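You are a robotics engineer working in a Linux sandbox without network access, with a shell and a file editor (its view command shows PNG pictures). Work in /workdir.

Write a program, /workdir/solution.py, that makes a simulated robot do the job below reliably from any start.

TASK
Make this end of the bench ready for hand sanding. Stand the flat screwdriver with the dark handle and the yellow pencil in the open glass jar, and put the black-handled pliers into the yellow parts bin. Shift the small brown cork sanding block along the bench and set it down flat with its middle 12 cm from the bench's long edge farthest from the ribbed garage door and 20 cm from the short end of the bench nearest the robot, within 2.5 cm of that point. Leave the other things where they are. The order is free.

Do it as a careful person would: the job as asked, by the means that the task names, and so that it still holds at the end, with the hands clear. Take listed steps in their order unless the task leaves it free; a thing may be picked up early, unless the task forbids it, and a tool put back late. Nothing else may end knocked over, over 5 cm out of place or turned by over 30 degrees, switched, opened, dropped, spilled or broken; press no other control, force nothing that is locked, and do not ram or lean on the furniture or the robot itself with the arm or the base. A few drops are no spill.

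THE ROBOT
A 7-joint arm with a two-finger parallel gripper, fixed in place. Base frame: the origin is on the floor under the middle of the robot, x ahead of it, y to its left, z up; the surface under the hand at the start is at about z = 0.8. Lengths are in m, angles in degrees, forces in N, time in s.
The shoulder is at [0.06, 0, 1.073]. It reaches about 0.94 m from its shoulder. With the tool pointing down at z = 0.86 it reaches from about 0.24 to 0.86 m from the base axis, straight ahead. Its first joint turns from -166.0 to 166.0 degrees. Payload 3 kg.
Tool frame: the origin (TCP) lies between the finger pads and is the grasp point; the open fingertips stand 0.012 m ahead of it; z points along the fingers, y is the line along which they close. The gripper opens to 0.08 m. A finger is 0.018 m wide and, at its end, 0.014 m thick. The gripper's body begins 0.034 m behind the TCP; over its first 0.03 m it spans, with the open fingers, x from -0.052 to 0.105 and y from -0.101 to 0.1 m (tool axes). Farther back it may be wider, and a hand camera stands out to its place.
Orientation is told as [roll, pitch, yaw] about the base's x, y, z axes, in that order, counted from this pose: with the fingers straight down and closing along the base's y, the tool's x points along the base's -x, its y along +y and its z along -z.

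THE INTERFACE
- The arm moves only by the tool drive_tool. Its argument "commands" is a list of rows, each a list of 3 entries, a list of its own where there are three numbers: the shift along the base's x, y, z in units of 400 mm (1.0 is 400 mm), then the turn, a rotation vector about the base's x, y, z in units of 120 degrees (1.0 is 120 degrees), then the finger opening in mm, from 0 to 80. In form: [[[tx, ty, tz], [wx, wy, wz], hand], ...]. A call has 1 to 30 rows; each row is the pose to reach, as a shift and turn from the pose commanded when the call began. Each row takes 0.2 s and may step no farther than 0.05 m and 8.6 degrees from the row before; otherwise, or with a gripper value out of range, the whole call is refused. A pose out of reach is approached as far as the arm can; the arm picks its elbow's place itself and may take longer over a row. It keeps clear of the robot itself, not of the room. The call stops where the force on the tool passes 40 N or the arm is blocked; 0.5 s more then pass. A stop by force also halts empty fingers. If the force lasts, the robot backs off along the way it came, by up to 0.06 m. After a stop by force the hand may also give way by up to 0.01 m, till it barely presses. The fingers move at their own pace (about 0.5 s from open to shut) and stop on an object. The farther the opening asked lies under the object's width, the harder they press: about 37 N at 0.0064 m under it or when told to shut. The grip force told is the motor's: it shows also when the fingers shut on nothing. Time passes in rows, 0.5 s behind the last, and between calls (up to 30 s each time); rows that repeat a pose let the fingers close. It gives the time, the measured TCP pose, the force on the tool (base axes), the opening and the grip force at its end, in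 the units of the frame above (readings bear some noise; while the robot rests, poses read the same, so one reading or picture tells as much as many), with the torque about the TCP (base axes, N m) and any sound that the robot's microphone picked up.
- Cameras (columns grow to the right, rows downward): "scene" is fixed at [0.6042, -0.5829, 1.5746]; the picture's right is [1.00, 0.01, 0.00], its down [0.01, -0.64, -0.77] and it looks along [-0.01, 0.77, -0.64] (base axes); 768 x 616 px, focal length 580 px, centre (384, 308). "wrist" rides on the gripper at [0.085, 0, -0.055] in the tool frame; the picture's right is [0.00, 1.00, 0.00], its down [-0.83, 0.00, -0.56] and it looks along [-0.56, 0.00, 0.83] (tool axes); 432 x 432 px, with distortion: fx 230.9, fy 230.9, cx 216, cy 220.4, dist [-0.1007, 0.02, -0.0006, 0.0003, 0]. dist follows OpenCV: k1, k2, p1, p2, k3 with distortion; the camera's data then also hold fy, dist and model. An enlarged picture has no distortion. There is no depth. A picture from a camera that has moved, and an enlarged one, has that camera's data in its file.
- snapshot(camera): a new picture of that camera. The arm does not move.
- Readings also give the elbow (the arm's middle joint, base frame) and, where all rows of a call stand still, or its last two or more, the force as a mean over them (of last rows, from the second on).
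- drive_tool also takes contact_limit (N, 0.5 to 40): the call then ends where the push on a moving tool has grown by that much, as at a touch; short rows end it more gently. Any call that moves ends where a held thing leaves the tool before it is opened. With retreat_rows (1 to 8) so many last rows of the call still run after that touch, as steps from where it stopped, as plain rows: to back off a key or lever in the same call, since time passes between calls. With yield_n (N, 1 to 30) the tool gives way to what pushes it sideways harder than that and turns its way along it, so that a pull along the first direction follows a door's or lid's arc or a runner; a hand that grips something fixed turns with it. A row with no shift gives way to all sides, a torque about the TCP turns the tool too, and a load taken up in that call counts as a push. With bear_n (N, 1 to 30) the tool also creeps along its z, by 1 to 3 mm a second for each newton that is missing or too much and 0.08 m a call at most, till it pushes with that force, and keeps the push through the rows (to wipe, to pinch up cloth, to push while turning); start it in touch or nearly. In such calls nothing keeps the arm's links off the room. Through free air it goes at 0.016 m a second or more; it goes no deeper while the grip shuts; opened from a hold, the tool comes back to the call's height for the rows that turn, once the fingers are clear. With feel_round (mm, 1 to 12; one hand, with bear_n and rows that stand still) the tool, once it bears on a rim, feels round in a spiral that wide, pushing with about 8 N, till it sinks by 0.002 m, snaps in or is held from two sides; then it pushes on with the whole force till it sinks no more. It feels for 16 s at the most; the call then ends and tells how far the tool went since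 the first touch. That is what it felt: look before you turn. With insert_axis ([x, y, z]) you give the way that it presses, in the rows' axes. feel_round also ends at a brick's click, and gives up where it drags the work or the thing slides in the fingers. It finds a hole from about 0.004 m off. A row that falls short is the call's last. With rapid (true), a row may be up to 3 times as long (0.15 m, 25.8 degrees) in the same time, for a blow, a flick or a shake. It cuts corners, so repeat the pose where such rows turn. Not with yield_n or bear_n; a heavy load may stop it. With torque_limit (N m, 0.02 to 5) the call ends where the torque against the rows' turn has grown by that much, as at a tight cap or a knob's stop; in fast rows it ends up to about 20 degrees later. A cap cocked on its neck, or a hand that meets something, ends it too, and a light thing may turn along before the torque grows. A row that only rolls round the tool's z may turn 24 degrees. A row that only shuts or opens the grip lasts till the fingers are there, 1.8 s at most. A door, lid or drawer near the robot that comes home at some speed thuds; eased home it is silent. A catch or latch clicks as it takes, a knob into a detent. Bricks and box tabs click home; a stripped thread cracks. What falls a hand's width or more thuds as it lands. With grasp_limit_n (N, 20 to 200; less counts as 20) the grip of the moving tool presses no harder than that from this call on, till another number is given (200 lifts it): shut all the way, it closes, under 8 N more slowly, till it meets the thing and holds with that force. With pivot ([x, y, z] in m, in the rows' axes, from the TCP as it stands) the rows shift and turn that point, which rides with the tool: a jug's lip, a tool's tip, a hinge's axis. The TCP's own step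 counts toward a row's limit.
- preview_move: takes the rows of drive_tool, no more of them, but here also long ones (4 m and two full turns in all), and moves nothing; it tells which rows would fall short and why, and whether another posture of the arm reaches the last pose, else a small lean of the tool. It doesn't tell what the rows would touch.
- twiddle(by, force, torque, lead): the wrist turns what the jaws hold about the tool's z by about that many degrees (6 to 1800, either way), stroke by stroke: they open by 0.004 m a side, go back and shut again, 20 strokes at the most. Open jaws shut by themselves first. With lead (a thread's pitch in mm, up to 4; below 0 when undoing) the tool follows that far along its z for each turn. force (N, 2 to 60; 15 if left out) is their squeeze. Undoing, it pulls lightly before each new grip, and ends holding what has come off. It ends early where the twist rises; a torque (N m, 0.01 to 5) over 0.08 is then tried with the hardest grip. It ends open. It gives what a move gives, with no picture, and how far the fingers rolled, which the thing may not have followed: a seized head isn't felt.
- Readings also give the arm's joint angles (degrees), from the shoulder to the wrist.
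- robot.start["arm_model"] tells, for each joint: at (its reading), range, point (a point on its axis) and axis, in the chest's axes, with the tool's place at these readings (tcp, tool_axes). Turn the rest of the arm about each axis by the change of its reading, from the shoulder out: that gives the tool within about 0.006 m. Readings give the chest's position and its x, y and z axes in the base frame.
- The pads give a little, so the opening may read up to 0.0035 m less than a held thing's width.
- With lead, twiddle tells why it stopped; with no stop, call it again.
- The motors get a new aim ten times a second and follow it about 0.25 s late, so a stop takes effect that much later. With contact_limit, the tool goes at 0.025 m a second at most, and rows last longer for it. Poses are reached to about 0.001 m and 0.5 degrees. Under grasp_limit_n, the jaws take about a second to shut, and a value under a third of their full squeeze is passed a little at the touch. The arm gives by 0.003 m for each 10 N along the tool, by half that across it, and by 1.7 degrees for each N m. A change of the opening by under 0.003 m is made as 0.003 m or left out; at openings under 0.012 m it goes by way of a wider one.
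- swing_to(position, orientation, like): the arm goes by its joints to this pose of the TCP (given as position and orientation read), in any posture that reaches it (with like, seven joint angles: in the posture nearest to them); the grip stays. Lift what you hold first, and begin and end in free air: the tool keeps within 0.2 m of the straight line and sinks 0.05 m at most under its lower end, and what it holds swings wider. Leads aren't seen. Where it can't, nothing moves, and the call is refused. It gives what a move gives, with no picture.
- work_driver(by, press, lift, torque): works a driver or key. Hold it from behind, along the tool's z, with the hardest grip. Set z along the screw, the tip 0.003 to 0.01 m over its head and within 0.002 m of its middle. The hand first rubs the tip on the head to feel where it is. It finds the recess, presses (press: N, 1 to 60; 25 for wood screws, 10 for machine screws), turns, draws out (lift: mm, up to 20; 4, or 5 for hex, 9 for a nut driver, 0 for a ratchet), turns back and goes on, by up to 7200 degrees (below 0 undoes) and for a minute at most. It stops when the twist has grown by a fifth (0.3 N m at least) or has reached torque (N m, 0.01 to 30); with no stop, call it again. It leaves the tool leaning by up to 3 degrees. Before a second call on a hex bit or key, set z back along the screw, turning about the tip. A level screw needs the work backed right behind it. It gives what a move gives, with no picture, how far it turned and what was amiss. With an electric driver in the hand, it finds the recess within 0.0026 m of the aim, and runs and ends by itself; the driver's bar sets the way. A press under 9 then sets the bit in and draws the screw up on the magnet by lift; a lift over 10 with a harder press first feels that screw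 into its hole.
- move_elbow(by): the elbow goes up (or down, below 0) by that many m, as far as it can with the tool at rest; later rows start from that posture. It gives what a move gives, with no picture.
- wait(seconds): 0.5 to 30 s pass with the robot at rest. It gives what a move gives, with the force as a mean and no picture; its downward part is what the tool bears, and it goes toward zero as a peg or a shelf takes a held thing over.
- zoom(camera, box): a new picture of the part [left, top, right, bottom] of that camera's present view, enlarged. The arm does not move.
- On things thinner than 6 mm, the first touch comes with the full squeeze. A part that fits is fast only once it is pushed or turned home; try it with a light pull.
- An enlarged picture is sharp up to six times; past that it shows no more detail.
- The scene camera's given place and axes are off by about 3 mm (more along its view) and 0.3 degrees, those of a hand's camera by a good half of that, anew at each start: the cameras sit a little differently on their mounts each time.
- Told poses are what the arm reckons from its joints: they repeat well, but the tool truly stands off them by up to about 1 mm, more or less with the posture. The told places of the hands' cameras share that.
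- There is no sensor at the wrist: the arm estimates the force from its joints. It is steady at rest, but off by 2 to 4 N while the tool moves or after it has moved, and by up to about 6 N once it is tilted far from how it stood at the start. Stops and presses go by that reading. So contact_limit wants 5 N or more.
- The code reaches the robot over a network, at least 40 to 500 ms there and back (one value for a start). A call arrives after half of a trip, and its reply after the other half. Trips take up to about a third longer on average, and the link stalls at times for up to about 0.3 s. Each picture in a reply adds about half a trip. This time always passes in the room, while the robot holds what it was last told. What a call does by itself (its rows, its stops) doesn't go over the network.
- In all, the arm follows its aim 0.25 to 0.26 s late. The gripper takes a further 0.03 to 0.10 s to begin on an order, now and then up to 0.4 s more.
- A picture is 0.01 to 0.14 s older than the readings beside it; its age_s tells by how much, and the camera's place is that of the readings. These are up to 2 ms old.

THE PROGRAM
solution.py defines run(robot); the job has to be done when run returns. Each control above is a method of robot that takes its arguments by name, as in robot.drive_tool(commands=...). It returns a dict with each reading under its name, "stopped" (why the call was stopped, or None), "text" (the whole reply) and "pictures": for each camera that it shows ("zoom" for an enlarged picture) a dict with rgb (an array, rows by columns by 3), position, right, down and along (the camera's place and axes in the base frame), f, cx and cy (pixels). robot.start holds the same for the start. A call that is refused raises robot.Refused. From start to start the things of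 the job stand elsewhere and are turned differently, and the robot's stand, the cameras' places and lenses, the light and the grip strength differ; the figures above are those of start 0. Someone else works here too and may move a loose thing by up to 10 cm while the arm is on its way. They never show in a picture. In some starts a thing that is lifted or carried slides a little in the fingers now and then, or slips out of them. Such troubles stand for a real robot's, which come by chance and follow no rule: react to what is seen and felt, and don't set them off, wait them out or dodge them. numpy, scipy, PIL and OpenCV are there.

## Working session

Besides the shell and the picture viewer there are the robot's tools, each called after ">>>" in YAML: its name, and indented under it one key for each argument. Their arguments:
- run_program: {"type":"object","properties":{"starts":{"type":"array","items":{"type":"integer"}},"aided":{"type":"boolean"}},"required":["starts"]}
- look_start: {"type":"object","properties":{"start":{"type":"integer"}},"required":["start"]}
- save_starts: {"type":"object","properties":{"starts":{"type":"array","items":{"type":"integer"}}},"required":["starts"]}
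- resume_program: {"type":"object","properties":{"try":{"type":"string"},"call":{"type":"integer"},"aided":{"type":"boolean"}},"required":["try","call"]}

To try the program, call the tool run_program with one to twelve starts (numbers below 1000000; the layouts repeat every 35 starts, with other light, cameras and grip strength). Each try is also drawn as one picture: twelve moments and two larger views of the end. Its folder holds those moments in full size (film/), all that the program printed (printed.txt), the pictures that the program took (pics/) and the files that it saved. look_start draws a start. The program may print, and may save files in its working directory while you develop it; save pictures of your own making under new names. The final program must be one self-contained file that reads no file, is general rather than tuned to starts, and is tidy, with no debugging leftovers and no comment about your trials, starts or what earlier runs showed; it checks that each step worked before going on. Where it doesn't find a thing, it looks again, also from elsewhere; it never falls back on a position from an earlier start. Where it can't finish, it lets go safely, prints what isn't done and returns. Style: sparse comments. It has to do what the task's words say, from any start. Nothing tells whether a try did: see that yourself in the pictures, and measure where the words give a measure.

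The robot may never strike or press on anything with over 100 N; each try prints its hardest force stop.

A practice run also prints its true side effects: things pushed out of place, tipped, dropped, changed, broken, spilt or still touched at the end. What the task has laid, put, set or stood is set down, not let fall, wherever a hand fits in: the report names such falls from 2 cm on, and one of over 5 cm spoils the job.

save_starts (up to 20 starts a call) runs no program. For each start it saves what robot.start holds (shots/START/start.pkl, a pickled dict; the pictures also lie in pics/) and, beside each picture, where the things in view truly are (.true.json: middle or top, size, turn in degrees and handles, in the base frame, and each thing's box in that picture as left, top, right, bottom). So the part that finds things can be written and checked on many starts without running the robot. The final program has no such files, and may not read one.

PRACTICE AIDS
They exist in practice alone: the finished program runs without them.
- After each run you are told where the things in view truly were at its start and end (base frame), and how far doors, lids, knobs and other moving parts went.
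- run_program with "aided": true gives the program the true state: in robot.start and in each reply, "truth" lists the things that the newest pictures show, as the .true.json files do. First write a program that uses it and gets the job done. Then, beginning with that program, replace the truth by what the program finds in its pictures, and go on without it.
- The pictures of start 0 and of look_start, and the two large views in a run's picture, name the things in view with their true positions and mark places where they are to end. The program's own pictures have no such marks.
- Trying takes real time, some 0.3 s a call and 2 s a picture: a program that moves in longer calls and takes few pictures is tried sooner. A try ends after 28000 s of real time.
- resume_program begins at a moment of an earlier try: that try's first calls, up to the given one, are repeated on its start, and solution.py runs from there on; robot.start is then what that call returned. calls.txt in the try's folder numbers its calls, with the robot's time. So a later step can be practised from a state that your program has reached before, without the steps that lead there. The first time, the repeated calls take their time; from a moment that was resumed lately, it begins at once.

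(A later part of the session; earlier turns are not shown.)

```bash
cd /workdir; ls; cat final.sh build.sh; wc -l src/*.py; cat src/d_plan.py
```

```text
build.sh
dev
final.sh
pics
runs
shots
solution.py
src
start0
v.png
v1.png
v_fail.png
v_s.png
#!/bin/bash
cd /workdir; python - <<'PY'
import glob,ast
s='\n\n\n'.join(open(f).read().strip('\n') for f in sorted(glob.glob('src/[a-y]_*.py')))+'\n'
ast.parse(s); open('solution.py','w').write(s)
PY
#!/bin/bash
cd /workdir; cat src/[a-y]_*.py dev/spy.py > solution.py; python -m pyflakes solution.py 2>/dev/null; python -c "import ast;ast.parse(open('solution.py').read())"
    99 src/a_head.py
   181 src/b_arm.py
   135 src/c_shapes.py
   439 src/d_plan.py
   155 src/e_view.py
   155 src/f_bench.py
   291 src/g_things.py
   553 src/h_job.py
  2008 total


# ---------------------------------------------------------------- planning

TOOLS = {tool.name: tool for tool in (PENCIL, SCREWDRIVER, PLIERS)}
CONTAINERS = {"pencil": "jar", "screwdriver": "jar", "pliers": "bin"}
HELD_WIDTHS = {"pencil": (0.003, 0.011), "screwdriver": (0.018, 0.036), "pliers": (0.018, 0.062),
               "block": (0.054, 0.074)}
OPEN_TO_TAKE = {"pencil": 0.026, "screwdriver": 0.05, "pliers": 0.076, "block": 0.08}
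OPEN_TO_LEAVE = {"pencil": 0.014, "screwdriver": 0.046, "pliers": 0.066, "block": 0.08}
TRAVEL_HEIGHT, LOW_LIFT = 0.18, 0.015
SAFE_FROM_EDGE = 0.13
PIVOT = np.radians(7)


def body_points(name, grow=0.0):
    if name in TOOLS:
        return TOOLS[name].points(grow)
    x, y = BLOCK_LENGTH / 2 + grow, BLOCK_WIDTH / 2 + grow
    return tapered_box([(0, -x, x, -y, y), (BLOCK_HEIGHT, -x, x, -y, y)], 0.01)


def resting(name):
    return TOOLS[name].resting if name in TOOLS else np.eye(4)


def half_length(name):
    return TOOLS[name].reach if name in TOOLS else BLOCK_LENGTH / 2


def loaded_hand(name, hold):
    return np.vstack([hand_points(OPEN_TO_LEAVE[name]), apply(np.linalg.inv(hold), body_points(name))])


def holds(name, stations, tilts, skews=(0,), offsets=(0,)):
    """Tool poses in the frame of a lying thing, for pads at the stations and fingers leaning by the tilts."""
    station, tilt, skew, offset, flip = combos(stations, np.radians(tilts), np.radians(skews), offsets, (0, np.pi))
    corner = 0.0085 * np.cos(tilt) + 0.009 * np.abs(np.sin(tilt))
    middle = {"pencil": 0, "screwdriver": 0.012, "pliers": 0, "block": 0.015}[name]
    pads = shift(station, offset, np.maximum(middle, corner + 0.001))
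    poses = pads @ turn("z", skew) @ turn("y", -tilt) @ turn("z", flip) @ frame(TOOL_DOWN, PAD_Z * UP)
    return np.linalg.inv(resting(name)) @ poses


# Holds by one end reach down into a container; holds near the middle carry a thing from place to place.
END_HOLDS = {
    "pencil": np.vstack([holds("pencil", [-0.059], [0, 20, 32, 45]), holds("pencil", [0.048], [-32, -45])]),
    "screwdriver": holds("screwdriver", [-0.075], [-15, 0, 15, 30, 42]),
    "pliers": holds("pliers", [-0.066], [0, 15, 30, 42]),
}
LEVEL_HOLDS = {
    "pencil": holds("pencil", [0, -0.03, 0.03, -0.055, 0.05], [0, -20, 20, -40, 40], [0, -20, 20]),
    "screwdriver": holds("screwdriver", [-0.045, -0.08, -0.012], [0, -20, 20, -40, 40], [0, -15, 15]),
    "pliers": np.vstack([holds("pliers", [-0.015, 0.011, -0.04, -0.07], [0, -20, 20, -40, 40], [0, -10, 10]),
                         holds("pliers", [0.05], [0, -20, 20, -40, 40], [0, -15, 15], [0, -0.017, 0.017])]),
    "block": holds("block", [0, -0.022, 0.022, -0.042, 0.042], [0, -15, 15, -30, 30, -43, 43], [0, -9, 9, -16, 16]),
}
# The x, y and z of spots on top of a thing by which it can be dragged, the best first.
TOP_SPOTS = {
    "pencil": ([0, -0.025, 0.025, -0.05, 0.05], [0], [0.0037]),
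    "screwdriver": ([-0.045, -0.065, -0.085], [0], [0.0157]),
    "pliers": ([PLIERS_HINGE, 0.06], [0, -0.007, 0.007], [0.0055]),
    "block": ([0, -0.03, 0.03], [0, -0.015, 0.015], [BLOCK_HEIGHT]),
}


def pads_of(hold):
    return hold[:3, 3] + PAD_Z * hold[:3, 2]


def tilt_of(hold):
    return np.arctan2(hold[0, 2], -hold[2, 2])


def swung(hold, angle):
    """The hold after the thing has turned between the pads; a positive angle lowers its working end."""
    return shift(*pads_of(hold)) @ turn("y", -angle) @ shift(*-pads_of(hold)) @ hold


def aligned(hold):
    """The hold after a tool has lined itself up between the closing pads."""
    x, y, z = pads_of(hold)
    return shift(x, 0, z) @ turn("z", np.arctan(hold[0, 1] / hold[1, 1])) @ shift(-x, -y, -z) @ hold


def easing(places, hold, tip, steeper, pivot):
    """Tool poses that set a thing's tip down and then lower the rest of it round the tip, to places @ hold.

    On the way the thing's slope lessens by steeper, and it turns between the pads by pivot."""
    lead = np.sign(tip) * PIVOT
    share = np.linspace(1, 0, 7).reshape((-1,) + (1,) * (places.ndim - 2))
    poses = places @ shift(tip) @ turn("y", share * (steeper + lead)) @ shift(-tip)
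    return shift(z=0.008 * share ** 4) @ poses @ swung(hold, share * (pivot + lead))


def jar_places(name, hold):
    """Poses of a tool standing on the jar's floor, and how far its middle would sink from each."""
    bearing, lean, foot = combos(np.radians(np.arange(0, 360, 12)), np.radians([-21, -16, -8, 0, 6, 12, 17, 21]),
                                 span(-0.024, 0.024, 0.006))
    end = -np.sign(hold[0, 3])
    poses = (turn("z", bearing) @ shift(foot, 0, JAR_FLOOR + 0.001) @ turn("y", np.pi / 2 - lean)
             @ turn("z", (end < 0) * np.pi) @ shift(-end * TOOLS[name].reach))
    return poses, 0.075 * (np.cos(lean) - np.cos(0.55)) + 0.05 * np.abs(foot)


def bin_places():
    """Poses of the pliers with the nose on the bin's floor, their slopes, and how far their middle would sink."""
    bearing, slope, x, y, roll = combos(np.radians(np.arange(0, 360, 15)),
                                        np.radians([27, 30, 33, 37, 42, 48, 55, 62, 70]),
                                        span(-0.08, 0.08, 0.02), span(-0.04, 0.04, 0.02),
                                        np.radians([-32, -16, 0, 16, 32]))
    noses = shift(x, y, BIN_FLOOR + 0.003) @ turn("z", bearing)
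    poses = noses @ turn("y", slope) @ turn("x", roll) @ shift(-PLIERS.reach)
    handles = np.abs(apply(noses, [(-0.16, 0, 0)])[:, 0, :2]) + 0.02
    leaning = np.clip((handles - [BIN_LENGTH / 2, BIN_WIDTH / 2]).max(1), 0, 0.08)
    return poses, slope, poses[:, 2, 3] + 0.05 * np.hypot(*poses[:, :2, 3].T) + 0.015 * np.abs(roll) + 0.3 * leaning


def cheapest(cost, extra):
    """The least of cost + extra(indices), and its index; extra is worked out only while it can matter."""
    best, order = (np.inf, None), np.argsort(cost)
    for batch in np.split(order, np.arange(200, len(order), 200))[:15]:
        if not len(batch) or cost[batch[0]] >= best[0] - 0.2:
            break
        total = cost[batch] + extra(batch)
        best = least(best, (total.min(), batch[np.argmin(total)]))
    return best


def least(*plans):
    return min(plans, key=lambda plan: plan[0])


class Planner:
    """Chooses holds and tool poses. Costs are in centimetres of fall, or what is judged as bad as that."""

    def __init__(self, kinematics):
        self.kinematics = kinematics
        self.bench = None
        self.things = {}
        self.standing = {}
        self.spread = 0.0
        self.clutter = Terrain()
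        self.failures = []
        self.margin = 0.011

    def terrain(self, without=None, close=None):
        """Everything but one thing, with a margin; a narrow one round the thing that is being worked on."""
        terrain = Terrain()
        for name, pose in self.things.items():
            side, top = (0.004, 0.004) if name == close else (self.margin, 0.7 * self.margin)
            if name == without:
                continue
            if name in TOOLS:
                terrain.add_balls(pose, gaping(TOOLS[name].balls, self.spread * (name == "pliers")),
                                  0.4 * side, 0.4 * top)
            elif name == "block":
                terrain.add_boxes(pose, BLOCK_BOXES, 0.4 * side, 0.4 * top)
            elif name == "jar":
                terrain.add_ring(pose, 0, JAR_RADIUS, JAR_FLOOR)
                terrain.add_ring(pose, JAR_MOUTH - side, JAR_RADIUS + self.margin, JAR_HEIGHT + top)
            else:
                terrain.add_boxes(pose, BIN_BOXES if name == "bin" else SANDER_BOXES, side, top)
        if "screwdriver" in self.standing and without != "screwdriver":
            terrain.add_balls(self.things["jar"] @ self.standing["screwdriver"], SCREWDRIVER.balls, self.margin, 0.01)
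        return terrain

    def canopy(self):
        """The level above which the hand may travel."""
        canopy = Terrain(TRAVEL_HEIGHT)
        if "sander" in self.things:
            canopy.add_boxes(self.things["sander"], SANDER_BOXES, 0.04, 0.03)
        if "screwdriver" in self.standing:
            canopy.add_ring(self.things["jar"], 0, 0.13, 2 * SCREWDRIVER.reach + 0.025)
        return canopy

    def mark_clutter(self, grid, bare):
        """Treat whatever is neither bare bench nor a known thing as a low obstacle."""
        known = self.terrain()
        near = ndimage.binary_dilation(known.heights[known.cells(grid.points)] > BENCH_Z + 0.001, iterations=14)
        blobs = ndimage.binary_dilation(ndimage.binary_opening(~bare & ~near, iterations=4), iterations=12) & ~near
        self.clutter = Terrain()
        self.clutter.heights[self.clutter.cells(grid.points[blobs])] = BENCH_Z + 0.035
        self.clutter.heights = ndimage.maximum_filter(self.clutter.heights, 3)

    def from_edge(self, points):
        local = apply(np.linalg.inv(self.bench), points)
        return np.minimum(local[..., 0], BENCH_WIDTH / 2 - np.abs(local[..., 1]))

    def edge_risk(self, points):
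        """Cost of lifting a thing from where it could bounce off the bench if it fell."""
        return 200 * np.maximum(0, SAFE_FROM_EDGE - self.from_edge(points)) ** 2

    def fits(self, terrain, poses, points):
        """Which of the tool poses are within reach and clear of everything."""
        free = (self.kinematics.stretch(poses) < FULL_STRETCH) & (poses[:, 2, 2] < -0.1)
        for some in (points[::9], points):
            free[free] = terrain.gap(poses[free], some) > 0
        return free

    def posture(self, terrain, poses, points):
        """Cost of the arm's posture at the poses, and on the way up from them to travel height."""
        q, cost = self.kinematics.solve(poses)
        cost[terrain.clearance(self.kinematics.links(q)) < 0.012] = np.inf
        from_column = np.linalg.norm(apply(poses, HAND_BODY[::5])[..., :2] - self.kinematics.shoulder[:2], axis=-1)
        cost += np.where(from_column.min(1) < 0.14, np.inf, 20 * np.maximum(0, 0.2 - from_column.min(1)))
        good = np.isfinite(cost)
        if good.any():
            lift = np.maximum(0, -self.canopy().gap(poses[good], points))
            top = self.kinematics.raised(poses[good], lift)
            drawn = np.linalg.norm((top - poses[good])[:, :2, 3], axis=1)
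            way = self.kinematics.raised(poses[good][drawn > 0], span(0.15, 1, 0.15)[:, None] * lift[drawn > 0])
            drawn[drawn > 0] += np.where(terrain.gap(way, points).reshape(len(way), -1).min(0) < 0, np.inf, 0)
            cost[good] = np.maximum(cost[good], self.kinematics.solve(top, q[good])[1]) + 10 * drawn
        for failure in self.failures:
            distance, angle = apart(failure, poses)
            cost += 2.5 * ((distance < 0.03) & (angle < 0.25))
        return cost

    def reaching(self, name, poses, terrain):
        """Cost of bringing the open hand down to each of the poses."""
        cost = np.full(len(poses), np.inf)
        points = hand_points(OPEN_TO_TAKE[name])
        free = self.fits(terrain, poses, points)
        if free.any():
            cluttered = self.clutter.gap(poses[free], HAND_BODY) < 0
            cost[free] = self.posture(terrain, poses[free], points) + 1.5 * cluttered
        return cost

    def taking(self, name, options):
        return self.reaching(name, self.things[name] @ options, self.terrain(close=name))

    def inward(self, name, place, tool):
        """The tool pose, just off the bench, to which a thing near an edge had best be drawn before it is lifted."""
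        offsets = np.vstack([distance * circle(24) for distance in span(0.02, 0.16, 0.02)])
        points = np.array([place[:3, 3], tool[:3, 3]])
        cost = self.edge_risk(points + offsets[:, None]).sum(1) + np.linalg.norm(offsets, axis=1)
        useful = cost < self.edge_risk(points).sum() - 0.05
        offsets, cost = offsets[useful], cost[useful]
        terrain, hand, body = self.terrain(), hand_points(OPEN_TO_TAKE[name]), body_points(name, 0.004)
        for share in span(0.125, 1, 0.125):
            moves = shift(*(share * offsets).T)
            poses, places = shift(z=LOW_LIFT) @ moves @ tool, shift(z=0.008) @ moves @ place
            cost += 0.02 * (self.clutter.gap(places, body) < 0)
            free = self.fits(terrain, poses, hand) & (terrain.gap(places, body) > 0)
            offsets, cost, poses = offsets[free], cost[free], poses[free]
        if not len(poses):
            return None
        posture = self.posture(terrain, np.vstack([poses, [tool]]), hand)
        cost += 0.3 * np.maximum(0, posture[:-1] - min(posture[-1], 3))
        return poses[np.argmin(cost)] if np.isfinite(cost.min()) else None

    def dragging(self, name):
        """A hold that bears on a thing with the shut fingertips, and the pull that draws it out into the open."""
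        place, hand, terrain = self.things[name], hand_points(0), self.terrain(name)
        x, y, z, spin, tilt = combos(*TOP_SPOTS[name], np.radians(np.arange(0, 360, 20)), np.radians(span(-40, 40, 10)))
        options = (shift(x, y, z) @ turn("z", spin) @ turn("y", tilt) @ frame(TOOL_DOWN, 0)
                   @ shift(0.009 * np.sign(tilt), 0, -0.012))
        usable = self.fits(terrain, place @ options, hand)
        hold_cost = np.where(usable, np.abs(tilt) + 20 * np.hypot(x - x[0], 3 * y), np.inf)
        hold_cost[usable] += self.posture(terrain, place @ options[usable], hand)

        pulls = np.vstack([distance * circle(16) for distance in (0.05, 0.08, 0.11)])
        moves = shift(*np.multiply.outer(pulls.T, span(0, 1, 0.25)))
        scrapes = (terrain.headroom(apply(moves @ place, body_points(name))) < -0.004).sum(-1)
        ends = apply(place, [(x[0], 0, z[0])]) + pulls
        crowding = terrain.headroom(ends[:, None] + np.vstack([r * circle(32) for r in span(0.03, 0.13, 0.02)])) < 0
        pull_cost = 30 * crowding.mean(1) + 2 * self.edge_risk(ends) + 5 * np.linalg.norm(pulls, axis=1)
        p, k = combos(np.flatnonzero(scrapes.max(1) <= scrapes[:, 0]), np.flatnonzero(np.isfinite(hold_cost)))

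        def on_the_way(some):
            poses = moves[p[some]] @ place @ options[k[some], None]
            free = self.fits(terrain, poses.reshape(-1, 4, 4), hand).reshape(len(some), -1).all(1)
            return np.where(free, self.posture(terrain, poses[:, -1], hand), np.inf)

        total, at = cheapest(pull_cost[p] + hold_cost[k], on_the_way)
        if np.isinf(total):
            raise Trouble(f"found no way to draw the {name} into the open")
        return options[k[at]], pulls[p[at]]

    def into_jar(self, name, hold):
        """Cost and way of standing a tool in the jar: tip through the middle of the mouth, then as deep as can be."""
        terrain = self.terrain(name, "jar")
        poses, settle = jar_places(name, hold)
        poses, cost = self.things["jar"] @ poses, 100 * settle
        if name == "screwdriver" and "pencil" in self.standing:
            pencil = apply(self.things["jar"] @ self.standing["pencil"], body_points("pencil"))
            handle = apply(poses, [(-0.02, 0, 0)])[:, 0]
            cost += 60 * np.maximum(0, 0.035 - np.linalg.norm((handle - pencil[pencil[:, 2].argmax()])[:, :2], axis=1))
        tools = shift(z=-0.004) @ poses @ hold
        gap = np.maximum(0, -terrain.gap(tools, hand_points(OPEN_TO_LEAVE[name])))
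        tools = shift(z=gap) @ tools
        tips = tools @ np.linalg.inv(hold) @ shift(-np.sign(hold[0, 3]) * TOOLS[name].reach)
        entries = shift(*(self.things["jar"] @ shift(z=JAR_HEIGHT - 0.01) - tips)[:, :3, 3].T) @ tools
        ways = np.array([entries, shift(z=0.03) @ tools, tools])
        fits = (gap < 0.045) & (self.kinematics.stretch(ways).max(0) < FULL_STRETCH) & (tools[:, 2, 2] < -0.1)
        fits[fits] = terrain.gap(shift(z=0.012) @ poses[fits], body_points(name, 0.003)) > 0
        cost, k = cheapest(np.where(fits, cost + 150 * gap, np.inf), lambda some: np.maximum(
            self.posture(terrain, entries[some], loaded_hand(name, hold)),
            self.posture(terrain, tools[some], hand_points(OPEN_TO_LEAVE[name]))))
        return cost, None if k is None else ways[:, k]

    def into_bin(self, hold, hang, may_sag):
        """Cost and last stretch of the way that lays the pliers in the bin; they sag at slopes under hang."""
        terrain, hand = self.terrain("pliers", "bin"), hand_points(OPEN_TO_LEAVE["pliers"])
        body = body_points("pliers", 0.003)[::3]
        places, slopes, settle = bin_places()
        places = self.things["bin"] @ places
        steeper = np.maximum(PIVOT, hang - slopes)
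        best = (np.inf, None)
        sags, pivots = ([0, 20, 40] if may_sag else [0], [7, 22, 37, 55]) if hang else ([0], [7])
        for sag, pivot in zip(*np.radians(combos(sags, pivots))):
            first, last = swung(hold, sag), swung(hold, sag - pivot)
            cost = 100 * settle + sag + 0.3 * pivot
            k = np.flatnonzero((cost < best[0]) & ((sag == 0) | (steeper > PIVOT)))
            k = k[self.fits(terrain, places[k] @ last, hand)]
            k = k[terrain.gap(shift(z=0.012) @ places[k], body) > 0]
            ways = easing(places[k], last, PLIERS.reach, steeper[k], pivot)
            fits = terrain.gap(shift(z=0.004) @ ways[0] @ np.linalg.inv(first), body) > 0
            for poses in ways[:-1:2]:
                fits[fits] = self.fits(terrain, poses[fits], hand)
            total, at = cheapest(np.where(fits, cost[k], np.inf), lambda some: np.maximum(
                self.posture(terrain, ways[0, some], loaded_hand("pliers", first)),
                self.posture(terrain, ways[-1, some], hand)))
            if total < best[0]:
                best = (total, ways[:, at])
        return best

    def putting(self, name, hold, hang=0.0, may_sag=False):
        return self.into_bin(hold, hang, may_sag) if name == "pliers" else self.into_jar(name, hold)

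    def free_places(self, name, around):
        """Poses on the bench, round the given points, at which the thing could lie, and the cost of each."""
        x, y, angle = combos(span(-0.12, 0.12, 0.04), span(-0.12, 0.12, 0.04), np.radians(np.arange(0, 360, 20)))
        poses = np.vstack([flat(point[0] + x, point[1] + y, angle) for point in around])
        near, far = (body_points(name, grow)[::3] * [1, 1, 0] + 0.0015 * UP for grow in (0.012, 0.035))
        terrain = self.terrain(name)
        poses = poses[(self.from_edge(apply(poses, near)).min(1) > 0.025) & (terrain.gap(poses, near) > 0)]
        cost = 4 * (self.clutter.gap(poses, near) < 0) + (terrain.gap(poses, far) < 0) + self.edge_risk(poses[:, :3, 3])
        return poses @ resting(name), cost + 3 * np.linalg.norm(poses[:, :3, 3] - around[0], axis=1)

    def carrying(self, name, places, place_cost):
        """Moving a thing level to one of the places: cost, hold and place."""
        options, terrain = LEVEL_HOLDS[name], self.terrain(name)
        skew, tilt, station, offset = np.abs(options[:, (0, 0, 0, 1), (1, 2, 3, 3)]).T
        take_cost = self.taking(name, options) + 6 * skew + 0.5 * tilt + 15 * station + 80 * offset
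        if name == "pliers":  # a grip on the handles shuts them, one on the head does not
            take_cost += 20 * self.spread * (options[:, 0, 3] > 0.03)
        best = (np.inf, None, None)
        for k in np.argsort(take_cost):
            if not len(places) or take_cost[k] + np.min(place_cost) >= best[0] - 0.05:
                break
            hold = aligned(options[k]) if name in TOOLS else options[k]
            total = take_cost[k] + place_cost + self.reaching(name, places @ hold, terrain)
            best = least(best, (total.min(), options[k], places[np.argmin(total)]))
        return best

    def laying(self, name, level, sag, places, cost):
        """The last stretch of the way that lays a thing, sagged or not, on the bench; it ends a little too low."""
        terrain, hand = self.terrain(), hand_points(OPEN_TO_TAKE[name])
        if abs(sag) > PIVOT:
            ways = easing(places, level, np.sign(sag) * half_length(name), sag, sag)
            cost = cost + 3 * self.edge_risk(ways[0, :, :3, 3])
        else:
            ways = shift(z=[[0.02], [0]]) @ places @ level
        fits = terrain.gap(shift(z=0.005) @ places, body_points(name)) > 0
        for poses in ways:
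            fits[fits] = self.fits(terrain, shift(z=0.003) @ poses[fits], hand)
        total, k = cheapest(np.where(fits, cost, np.inf), lambda some: np.maximum(
            self.posture(terrain, ways[0, some], hand), self.posture(terrain, ways[-1, some], hand)))
        if k is None or np.isinf(total):
            raise Trouble(f"found no room to set the {name} down")
        return np.vstack([ways[:, k], shift(z=[-0.008]) @ ways[-1, k]])

    def for_tool(self, name, spare, may_move):
        """The hold to take a tool by, and the places to lay it first if it cannot go straight in."""
        options = END_HOLDS[name]
        put = np.array([self.putting(name, hold)[0] for hold in options])
        direct = put + self.taking(name, options)
        plan = (direct.min(), options[np.argmin(direct)], None)
        if may_move and direct.min() > put.min() + 3:
            places, cost = self.free_places(name, [spare, self.things[name][:3, 3]])
            terrain = self.terrain(name)
            cost += np.min([put[k] + self.reaching(name, places @ options[k], terrain) for k in np.argsort(put)[:4]], 0)
            few = np.argsort(cost)[:200]
            total, hold, _ = self.carrying(name, places[few], cost[few] + 1.5)
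            plan = least(plan, (total, hold, (places[few], cost[few])))
        if np.isinf(plan[0]):
            raise Stuck(f"found no way to bring the {name} into the {CONTAINERS[name]}")
        return plan[1:]

    def for_block(self, goal):
        """The hold to take the block by, and its poses at the goal; it had best lie along the bench."""
        angle = np.radians(np.arange(0, 360, 15))
        places = flat(*goal[:2], heading(self.bench) + angle)
        free = self.terrain("block").gap(shift(z=0.001) @ places, body_points("block")) > 0
        places, cost = places[free], 0.3 * np.abs(np.sin(angle[free]))
        total, hold, _ = self.carrying("block", places, cost)
        if np.isinf(total):
            raise Stuck("found no way to bring the block to its place")
        return hold, (places, cost)

    def viewpoint(self, spot, roll):
        """A tool pose from which the wrist camera looks down on a spot."""
        lean, spin, distance = combos(np.radians(span(-20, 50, 10)), roll + np.radians(span(-40, 40, 20)), (0.42, 0.48))
        poses = (shift(*spot) @ turn("z", self.kinematics.bearing(spot)) @ turn("y", -lean) @ turn("z", spin)
                 @ shift(z=distance) @ turn("y", np.radians(15)) @ frame(TOOL_DOWN, 0) @ shift(*-CAMERA[:3, 3]))
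        cost = self.kinematics.solve(poses)[1] + 3 * lean ** 2 + 0.5 * (spin - roll) ** 2
        cost += 20 * np.maximum(0, 0.3 - np.linalg.norm(poses[:, :2, 3] - self.kinematics.shoulder[:2], axis=1))
        cost[apply(poses, HAND_BODY)[..., 2].min(1) < BENCH_Z + 0.26] = np.inf
        return poses[np.argmin(cost)] if np.isfinite(cost.min()) else None

    def route(self, start, joints, goal, points):
        """Poses up from the start and across, at travel height, to above the goal."""
        canopy = self.canopy()

        def lifted(poses, seeds):
            for _ in range(2):
                poses = self.kinematics.raised(poses, np.maximum(0, -canopy.gap(poses, points)))
            q, cost = self.kinematics.solve(poses, seeds)
            low_links = np.maximum(0, -0.015 - canopy.clearance(self.kinematics.links(q)))
            return self.kinematics.raised(poses, low_links), q, cost

        ends, q, _ = lifted(np.array([start, goal]), np.vstack([joints, self.kinematics.solve(goal[None])[0]]))
        t = np.linspace(0, 1, int(np.abs(q[1] - q[0]).max() / 0.12 + apart(*ends)[0] / 0.08) + 2)[:, None]
        seeds = q[0] + t * (q[1] - q[0])
        by_joints = self.kinematics.forward(seeds)[0]
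        by_joints[[0, -1]] = ends
        straight = by_joints.copy()
        straight[:, :3, 3] = ends[0, :3, 3] + t * (ends[1, :3, 3] - ends[0, :3, 3])
        offset = straight[:, :2, 3] - self.kinematics.shoulder[:2]
        radius = np.linalg.norm(offset, axis=1, keepdims=True)
        straight[:, :2, 3] += unit(offset) * np.maximum(0, min(radius[0, 0], radius[-1, 0], 0.38) - radius)
        path, _, cost = lifted(straight, seeds)
        if np.isinf(cost[1:-1]).any():
            path = lifted(by_joints, seeds)[0]
        heights = path[:, 2, 3]
        path[1:-1] = self.kinematics.raised(path, ndimage.maximum_filter1d(heights, 3) - heights)[1:-1]
        return path, q[1]
```

```bash
cd /workdir; cat src/h_job.py
```

```text
# ---------------------------------------------------------------- the job

class Eyes:
    def __init__(self, robot, arm):
        self.robot, self.arm = robot, arm
        self.cameras = {"scene": Camera(1.0), "wrist": Camera(0.6)}
        self.scene = self.snapshot("scene")

    def view(self, camera, picture):
        """A picture with the robot itself blanked out."""
        view, arm = View(picture, self.cameras[camera]), self.arm
        solids = [apply(arm.pose, part) for part in fingers(arm.opening) + [PALM]]
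        if camera == "scene":
            solids += arm.kinematics.solids(arm.joints) + [apply(arm.pose, part) for part in FITTINGS]
        view.hide(solids)
        return view

    def snapshot(self, camera):
        return self.view(camera, self.robot.snapshot(camera=camera)["pictures"][camera])

    def zoom(self, points, radius):
        """An enlarged scene picture of everything within the radius of the points."""
        pixels = self.scene.project(np.reshape(points, (-1, 1, 3)) + np.vstack([radius * circle(12), 0.16 * UP]))
        low, high = (np.nan_to_num(bound(pixels, (0, 1))).clip(0, self.scene.size) for bound in (np.min, np.max))
        size = self.scene.size * np.clip(((high - low) / self.scene.size).max(), 0.2, 1)
        low = np.clip((low + high - size) / 2, 0, self.scene.size - size)
        reply = self.robot.zoom(camera="scene", box=[int(value) for value in (*low, *(low + size))])
        return self.view("scene", reply["pictures"]["zoom"])

    def look(self, points, radius=0.24):
        return [self.snapshot("wrist"), self.zoom(points, radius)]


class Load:
    """A thing in the hand: where it lay, how it was taken, how it is held now and at what slope it stops sagging."""

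    def __init__(self, name, origin, tool, width):
        self.name, self.origin, self.width = name, origin, width
        hold = np.linalg.inv(origin) @ tool
        self.taken = self.hold = aligned(hold) if name in TOOLS else hold
        self.hang = 0.0

    def pose(self, tool):
        return tool @ np.linalg.inv(self.hold)

    def level(self):
        """The hold once the thing lies on the bench again."""
        return shift(pads_of(self.hold)[0] - pads_of(self.taken)[0]) @ self.taken

    def sag(self):
        return tilt_of(self.hold) - tilt_of(self.taken)

    def twist(self, opening):
        """The angle by which the pliers have rolled between the pads, told by how far the fingers have closed in."""
        narrowing = (self.name == "pliers") * (self.width - opening)
        return np.arccos(1 - narrowing / 0.041) if narrowing > 0.001 else 0.0

    def is_loose(self, opening):
        return self.twist(opening) > 0 or pads_of(self.hold)[2] > pads_of(self.taken)[2] + 0.005

    def touch_down(self, tool):
        """Take an early touch to mean that the nose of the pliers hangs lower than was seen."""
        lever, height = PLIERS.reach - pads_of(self.hold)[0], pads_of(tool)[2] - BENCH_Z
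        if self.name == "pliers" and max(0.12, height - 0.02) < lever:
            self.hold = swung(self.hold, np.arcsin(min(1, height / lever)) + np.arcsin(self.pose(tool)[2, 0]))

    def points(self):
        """The loaded hand in the tool frame, with room for the pliers' heavy head to swing down."""
        swing = (self.name == "pliers") * (PLIERS.reach + abs(pads_of(self.hold)[0]) - 0.035)
        return np.vstack([loaded_hand(self.name, self.hold), swing * circle(24)[:, [0, 2, 1]]])


def displacement(a, b):
    ends = [(-0.07, 0, 0), (0.07, 0, 0)]
    return np.linalg.norm(apply(a, ends) - apply(b, ends), axis=1).max()


class Job:
    def __init__(self, robot):
        self.setbacks = (Trouble, robot.Refused)
        self.arm = Arm(robot)
        self.eyes = Eyes(robot, self.arm)
        self.planner = Planner(self.arm.kinematics)
        self.things = self.planner.things
        self.goal = None
        self.load = None
        self.done = set()
        self.first_seen = {}
        self.proven = set()
        self.fallen = {}
        self.misses = []
        self.fresh_grips = []
        self.tours = 0

    # -- moving

    def move(self, poses, **options):
        stopped = self.arm.follow(poses, **options)
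        if self.load and stopped:
            self.arm.set_grip(0)
        if self.load and self.arm.opening < 0.0025:
            load, self.load = self.load, None
            self.fallen[load.name] = (load.pose(self.arm.pose)[:2, 3], self.tours)
            raise Slip(f"the {load.name} slipped out of the fingers")
        return stopped

    def route(self, goal):
        points = self.load.points() if self.load else hand_points(0.08)
        return self.planner.route(self.arm.aim, self.arm.joints, goal, points)

    def column(self, pose, start, end):
        return self.arm.kinematics.raised(pose, span(start, end, 0.02))

    def rise(self):
        foot = self.arm.aim
        height = self.route(foot)[0][0, 2, 3] - foot[2, 3]
        if height > 0.002:
            way = self.column(foot, 0, height)
            self.move(way[1:2], step=0.007)
            self.move(way[2:])

    def travel(self, goal):
        """Go up, and across to above the goal."""
        self.rise()
        path, joints = self.route(goal)
        stopped = self.move(path)
        if stopped == FELL_SHORT:
            self.move([shift(z=0.06) @ self.arm.aim])
            stopped = self.arm.swing(shift(z=0.06) @ path[-1], joints)
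            if stopped is None or stopped == FELL_SHORT:
                stopped = self.move(path[-1:])
        if stopped:
            self.planner.failures.append(goal)
            raise Trouble(f"the hand did not get to its place: {stopped}")
        self.arm.lift_elbow(joints)

    def descend(self, goal, height=0.0, contact_limit=8):
        """Go down to a height over the goal, unless something is in the way."""
        start = max(self.arm.aim[2, 3] - goal[2, 3], height)
        options = {"contact_limit": contact_limit} if contact_limit else {}
        return self.move(self.column(goal, start, height), **options)

    def lower(self, way, touches=3):
        """Go down to a way and feel along it; gives how far from its end the hand has stopped."""
        stopped = self.descend(way[0])
        curved = len(way) > 2 and apart(self.arm.pose, way[0])[0] < 0.03
        for touch in range(touches if curved else not stopped):
            passed = np.argmin(apart(self.arm.pose, way[:-1])[0])
            touched = self.move(way[passed + 1:], step=0.002, contact_limit=6 + 1.5 * touch)
            if not touched or apart(self.arm.pose, way[-1])[0] < 0.015:
                break
        return apart(self.arm.pose, way[-1])[0]

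    # -- looking

    def tour(self, bench):
        """Pictures of this end of the bench from four places; each tour has places of its own."""
        wobble = 0.05 * circle(5)[2 * self.tours % 5] * (self.tours > 0)
        spots = apply(bench, np.array([(0.17, 0.2, 0), (0.17, -0.18, 0), (0.5, -0.18, 0), (0.5, 0.2, 0)]) + wobble)
        bearings = self.arm.kinematics.bearing(spots)
        way = 1 if self.arm.kinematics.bearing(self.arm.pose[:3, 3]) < bearings.mean() else -1
        spots = spots[np.argsort(way * bearings)]
        rolls = np.radians([-50, 10, 70, 130])[::(-1) ** self.tours]
        self.tours += 1
        views = []
        for k, (spot, roll) in enumerate(zip(spots, rolls)):
            self.hover_over(spot, roll)
            views += self.eyes.look(spots[(k + 2) % 4], 0.26)
        return views

    def hover_over(self, spot, roll):
        pose = self.planner.viewpoint(spot, roll)
        if pose is None:
            return
        if self.arm.is_wound_up():
            self.arm.unwind(pose)
        with contextlib.suppress(Trouble):
            self.travel(pose)

    def find_door(self, views, bench):
        """The side of the bench on which the garage door is; looks down past both long edges until that is plain."""
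        looks = [(0.25, 0), (0.4, 1.6), (0.15, -0.8)]
        while not (side := door_side(views, bench)):
            if not looks:
                raise Trouble("could not make out the garage door")
            along, roll = looks.pop(0)
            for spot in apply(bench, [(along, -0.38, 0), (along, 0.38, 0)]):
                self.hover_over(spot, roll)
                views = views + [self.eyes.snapshot("wrist")]
        return side

    def measure_bench(self):
        views = [self.eyes.scene, self.eyes.snapshot("wrist")]
        bench = find_bench(views)
        for _ in range(3):
            views = views[:2] + views[2:][-8:] + self.tour(bench)
            before, bench = bench, find_bench(views)
            if apart(before, bench)[0] < 0.1:
                break
        side = self.find_door(views, bench)
        calibrate(views, bench)
        self.planner.bench = bench = fit_bench(views, bench)
        self.goal = apply(bench, [(GOAL_FROM_END, -side * (BENCH_WIDTH / 2 - GOAL_FROM_EDGE), 0)])[0]
        return views

    def survey(self):
        """Find everything that stands or lies on this end of the bench."""
        views = self.measure_bench() if self.goal is None else self.tour(self.planner.bench)
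        grid = Grid(self.planner.bench, (0, 0.9), (-BENCH_WIDTH / 2, BENCH_WIDTH / 2), 0.002)
        bare = bare_bench(views, grid)
        learn_colours(views, grid, bare)
        for name in PARTS:
            if name in TOOLS and name in self.done:
                continue
            finder = Finder(name, views, self.things)
            finds = [finder.search(self.planner.bench)]
            if name in self.things:
                finds.append(finder.fit(self.things[name]))
            if name in self.fallen:
                spot = np.linalg.inv(self.planner.bench) @ flat(*self.fallen[name][0])
                finds.append(finder.search(self.planner.bench, spot[:2, 3], 0.2))
            finds = [(pose, likeness) for pose, likeness in finds if pose is not None
                     and likeness > self.convincing(name, pose) and not self.is_lookalike(name, pose, likeness)]
            if finds:
                self.record(finder, max(finds, key=lambda found: found[1])[0])
                self.first_seen.setdefault(name, (views, self.things[name]))
            elif name in HELD_WIDTHS:
                self.things.pop(name, None)
        self.planner.mark_clutter(grid, bare)

    def record(self, finder, pose):
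        self.things[finder.name] = pose
        if finder.name == "pliers":
            self.planner.spread = finder.spread(pose)

    def convincing(self, name, pose):
        """The likeness that a find needs; less, tour by tour, where the thing fell, as it may lean on something."""
        if name not in self.fallen:
            return CONVINCING[name]
        spot, tours = self.fallen[name]
        near = np.linalg.norm(pose[:2, 3] - spot) < 0.2
        return CONVINCING[name] * np.clip(0.6 ** (near * (self.tours - tours - 1)), 0.4, 1)

    def is_lookalike(self, name, pose, likeness):
        """Whether the spot looked much the same when the thing was first found somewhere else."""
        views, first = self.first_seen.get(name, (None, pose))
        return apart(first, pose)[0] > 0.2 and Finder(name, views, {}).likeness(pose) > 0.45 * likeness

    def doubt(self, name):
        """Let a thing and its container be found anywhere again, unless handling has borne out the first find."""
        for thing in {name, CONTAINERS.get(name, name)} - self.proven:
            self.first_seen.pop(thing, None)

    def refresh(self, views, needed=None):
        """Bring the things near the hand up to date; gives how far the farthest has moved."""
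        moved = 0.0
        for name, known in list(self.things.items()):
            if name != needed and apart(known, self.arm.pose)[0] > 0.45:
                continue
            finder = Finder(name, [view for view in views if view.overlooks(known)], self.things)
            before, sight, enough = finder.likeness(known), finder.in_sight(known), self.convincing(name, known)
            if sight < 0.3 or (name != needed and before > enough * min(sight, 1)):
                continue
            pose, likeness = finder.track(self.planner.bench, known)
            distance = displacement(pose, known)
            if likeness > max(enough, before + 0.05 + 5 * min(distance, 0.02)):
                self.record(finder, pose)
                moved = max(moved, distance)
            elif name == needed and sight > 0.6 and max(likeness, before) < 0.6 * enough:
                if finder.best_part(known) < enough:
                    self.miss(name)
        return moved

    def miss(self, name):
        """Call for a search, unless searches keep finding the thing at this very spot."""
        self.misses.append(self.things[name])
        if (apart(self.things[name], np.array(self.misses))[0] < 0.01).sum() < 3:
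            raise Trouble(f"lost sight of the {name}")

    def recheck_hold(self, views):
        """See whether the held thing has turned or slid; gives by how much."""
        load = self.load
        before, sag, hang = load.pose(self.arm.pose), load.sag(), load.hang
        load.hold = Finder(load.name, views, {}).in_hand(self.arm.pose, load.hold, load.twist(self.arm.opening))
        after = load.pose(self.arm.pose)
        slope = max(0.0, np.arcsin(-after[2, 0]))
        load.hang = slope if load.sag() > sag + PIVOT else min(hang, slope)
        return max(displacement(before, after), 0.1 * (hang - load.hang))

    def nose_gap(self):
        """How high the nose of the held pliers is over the bin's floor."""
        nose = self.load.pose(self.arm.pose) @ shift(PLIERS.reach)
        return max(0.0, nose[2, 3] - BENCH_Z - BIN_FLOOR - 0.003)

    def is_caught(self, views):
        """Whether the held tool has been swung aside, as by a rim, instead of reaching down into its container."""
        self.recheck_hold(views)
        if self.load.name == "pliers":
            return self.nose_gap() > 0.025
        finder, pose = Finder(self.load.name, views, {}), self.load.pose(self.arm.pose)
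        return finder.in_sight(pose) > 0.3 and finder.score(pose[None], 2)[0] < 0.05

    def evidence_inside(self, name, views):
        """How plainly the views show a tool in its container; 1 is just enough."""
        container = self.things[CONTAINERS[name]]
        if CONTAINERS[name] == "bin":
            return Finder("bin", views, self.things).dark_share(container) / SEEN_INSIDE[name]
        pose, plainness = Finder(name, views, {}).in_jar(container)
        if plainness > SEEN_INSIDE[name]:
            self.planner.standing[name] = np.linalg.inv(container) @ pose
        return plainness / SEEN_INSIDE[name]

    def confirm(self, name):
        """Look for a tool in its container, from other places if need be."""
        views = []
        for roll, needed in ((None, 1.5), (0, 1.2), (1.6, 1.0)):
            spot = self.things[CONTAINERS[name]][:3, 3]
            if roll is not None:
                self.hover_over(spot, roll)
            views += self.eyes.look(spot + 0.05 * UP, 0.16)
            self.refresh(views[-2:])
            if self.evidence_inside(name, views) > needed:
                return
        raise Trouble(f"cannot see the {name} in the {CONTAINERS[name]}")

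    # -- handling

    def take(self, name, choose):
        """Pick a thing up; choose gives a hold and places for it, and is asked again whenever things have moved."""
        self.arm.grip = OPEN_TO_TAKE[name]
        for _ in range(4):
            hold, places = choose()
            self.travel(self.things[name] @ hold)
            if self.approach(name, hold):
                break
        else:
            raise Stuck(f"could not get the fingers round the {name}")
        self.arm.set_grip(0)
        if not HELD_WIDTHS[name][0] < self.arm.opening < HELD_WIDTHS[name][1]:
            self.let_go(OPEN_TO_TAKE[name])
            self.planner.failures.append(self.things[name] @ hold)
            raise Stuck(f"the fingers did not close on the {name}")
        load = self.load = Load(name, self.things.pop(name), self.arm.pose, self.arm.opening)
        self.proven.add(name)
        self.fallen.pop(name, None)
        self.planner.standing.pop(name, None)
        if name == "pliers" and pads_of(load.hold)[0] < 0.03:
            self.planner.spread = 0.0
        inside = self.planner.inward(name, load.origin, self.arm.aim)
        if inside is not None:
            self.move([shift(z=LOW_LIFT) @ self.arm.aim], step=0.007)
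            self.move([inside], step=0.005, contact_limit=10)
        self.rise()
        if name == "block" and self.arm.opening < BLOCK_WIDTH + 0.001:
            load.taken = load.hold = aligned(load.hold)
        self.recheck_hold(self.eyes.look(self.arm.pose[:3, 3] - 0.1 * UP, 0.2))
        if places is None and self.fresh_grips.count(name) < 2 and load.is_loose(self.arm.opening):
            self.fresh_grips.append(name)
            raise Trouble(f"the {name} slid in the fingers, which calls for a fresh grip")
        return places

    def approach(self, name, hold):
        """Go down to a hold in stages, looking before and after each; False if the plan no longer fits."""
        def disturbed():
            return self.refresh(self.eyes.look(self.things[name][:3, 3]), name) > 0.008

        if disturbed():
            return False
        goal, slack = self.things[name] @ hold, 0.005 * (name in ("pencil", "pliers"))
        blocked = self.descend(goal, 0.06)
        if not blocked:
            if disturbed():
                return False
            goal = self.things[name] @ hold
            heights = np.r_[0.012, span(0.002, -slack, 0.0004)]  # the fingertips meet the hard bench slowly
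            blocked = self.lower(shift(z=heights) @ goal, touches=1) > slack + 0.004
        if blocked:
            if not disturbed():
                self.planner.failures.append(goal)
            return False
        if slack:
            self.move([shift(z=max(0.0008, goal[2, 3] - 0.002 - self.arm.pose[2, 3])) @ self.arm.pose])
        return not disturbed()

    def drag(self, name):
        """Draw a thing that the fingers cannot get hold of out into the open, bearing lightly on it."""
        hold, pull = self.planner.dragging(name)
        goal = self.things[name] @ hold
        self.arm.grip = 0
        self.travel(goal)
        if self.refresh(self.eyes.look(goal[:3, 3])) < 0.008 and self.lower(shift(z=[0.015, -0.004]) @ goal) < 0.036:
            pressed = shift(z=-0.002) @ self.arm.pose
            self.move([pressed])
            self.move([shift(*pull) @ pressed], step=0.004, contact_limit=20)
        self.rise()

    def let_go(self, opening):
        self.load = None
        self.arm.set_grip(opening)
        self.rise()

    def bring(self, plan, needed=None):
        """Bring the held thing above the way that plan gives, until a fresh look finds little changed.

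        plan is told whether it is asked for the first time, for then a look is sure to follow."""
        change = np.inf
        for looks_left in (3, 2, 1, 0):
            way = plan(np.isinf(change))
            self.travel(way[0])
            if change < 0.012 or not looks_left:
                break
            views = self.eyes.look([np.r_[way[0, :2, 3], BENCH_Z], self.arm.pose[:3, 3] - 0.1 * UP], 0.2)
            change = max(self.refresh(views, needed), self.recheck_hold(views))
            if change < 0.003:
                break
        return way

    def lay(self, places, cost):
        """Set the held thing down on the bench, at the best of the places."""
        load = self.load
        for _ in range(2):
            way = self.bring(lambda _: self.planner.laying(load.name, load.level(), load.sag(), places, cost))
            if self.lower(way, 8 if abs(load.sag()) > PIVOT else 3) < 0.035:
                break
            self.planner.failures.append(way[0])
            load.touch_down(self.arm.pose)
        else:
            raise Trouble(f"something is in the way of setting the {load.name} down")
        self.things[load.name] = place = way[-2] @ np.linalg.inv(load.level())
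        self.let_go(OPEN_TO_TAKE[load.name])
        self.refresh(self.eyes.look(place[:3, 3]), load.name)

    def leave_in_bin(self):
        """Let go of the pliers while their nose bears on the floor; the hand tips, as the rim may hold it up."""
        load = self.load
        self.move([shift(z=-self.nose_gap()) @ self.arm.pose], step=0.002, contact_limit=6)
        share, tip = span(0.1, 1, 0.1), 0.08 + min(0.05, self.nose_gap() / 0.12)
        poses = shift(z=-0.005 * share) @ load.pose(self.arm.pose) @ swung(load.hold, -tip * share)
        self.arm.open_on_the_way(poses, OPEN_TO_LEAVE["pliers"])

    def put_in(self):
        """Stand the held tool on the floor of its container and let go."""
        load, container = self.load, CONTAINERS[self.load.name]

        def plan(first):
            cost, way = self.planner.putting(load.name, load.hold, load.hang, may_sag=first)
            if np.isinf(cost):
                raise Trouble(f"found no way into the {container} with this hold")
            return way

        for slack in (0.02, 0.03, 0.04):
            way = self.bring(plan, container)
            if container == "bin":
                over_rim = apply(way[0], hand_points(0.08))[:, 2].min() - BENCH_Z - BIN_HEIGHT
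                self.descend(way[0], max(0.025, 0.02 - over_rim), contact_limit=None)
            left = self.lower(way)
            views = self.eyes.look(self.things[container][:3, 3])
            steady, caught = self.refresh(views, container) < 0.025, self.is_caught(views)
            if steady and left < slack and not caught:
                break
            if steady:
                self.planner.failures.append(way[0])
            if caught:
                raise Trouble(f"the {load.name} caught on the rim of the {container}")
        else:
            raise Trouble(f"the {load.name} did not go down into the {container}")
        self.proven.add(container)
        if container == "jar":
            self.planner.standing[load.name] = np.linalg.inv(self.things["jar"]) @ load.pose(self.arm.pose)
        else:
            self.leave_in_bin()
        self.let_go(OPEN_TO_LEAVE[load.name])

    def put_aside(self):
        """Set whatever is still in the hand down on the bench, and bring the hand clear."""
        with contextlib.suppress(*self.setbacks):
            if self.load:
                self.lay(*self.planner.free_places(self.load.name, [self.load.origin[:3, 3], self.goal]))
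        with contextlib.suppress(*self.setbacks):
            if self.load:
                back = self.load.origin @ self.load.taken
                self.travel(back)
                self.lower(shift(z=[0.02, -0.005]) @ back)
                self.let_go(OPEN_TO_TAKE[self.load.name])
        with contextlib.suppress(*self.setbacks):
            self.rise()

    def stow(self, name):
        for may_move in (True, True, False):
            places = self.take(name, lambda: self.planner.for_tool(name, self.goal, may_move))
            if places is None:
                break
            self.lay(*places)
        self.put_in()
        self.confirm(name)

    def shift_block(self):
        self.refresh(self.eyes.look(self.things["block"][:3, 3]), "block")
        for tolerance in (0.01, 0.012, 0.015, 0.02):
            off = np.linalg.norm((self.things["block"][:3, 3] - self.goal)[:2])
            if off < tolerance and "block" not in self.fallen:
                return
            self.lay(*self.take("block", lambda: self.planner.for_block(self.goal)))
        raise Trouble("the block is not at its place")

    def attempt(self, name):
        for thing in [CONTAINERS.get(name, name)] + ["sander"] * (self.tours < 3):
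            if thing not in self.things:
                raise Trouble(f"cannot find the {thing}")
        if name == "block":
            self.shift_block()
        elif name in self.things:
            self.done.discard("block")
            self.stow(name)
        else:
            self.confirm(name)

    def run(self):
        tries = dict.fromkeys(["pencil", "pliers", "screwdriver", "block"], 0)
        stuck, stale = dict.fromkeys(tries, 0), True
        while steps := [name for name in tries if name not in self.done and tries[name] < 8]:
            if "pencil" in steps and "screwdriver" in steps:
                steps.remove("screwdriver")  # its handle would bar the way into the jar
            name = min(steps, key=lambda name: tries[name] // 2 + 2.5 * (name == "block"))
            self.planner.margin = 0.011 if tries[name] < 2 else 0.005
            try:
                if self.load:
                    raise Trouble("the hand is not free")
                if stale:
                    self.survey()
                    stale = False
                if stuck[name] >= 2 and name in self.things:
                    stuck[name] = 0
                    self.drag(name)
                    self.survey()
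                self.attempt(name)
                self.done.add(name)
            except self.setbacks as trouble:
                print(f"{name}: {trouble}")
                tries[name] += 0.5 if isinstance(trouble, Slip) else 1
                stuck[name] = stuck[name] + 1 if isinstance(trouble, Stuck) else 0
                self.put_aside()
                self.doubt(name)
                stale = True
        for name in tries:
            if name not in self.done:
                print(f"Not done: the {name}.")


def run(robot):
    Job(robot).run()
```

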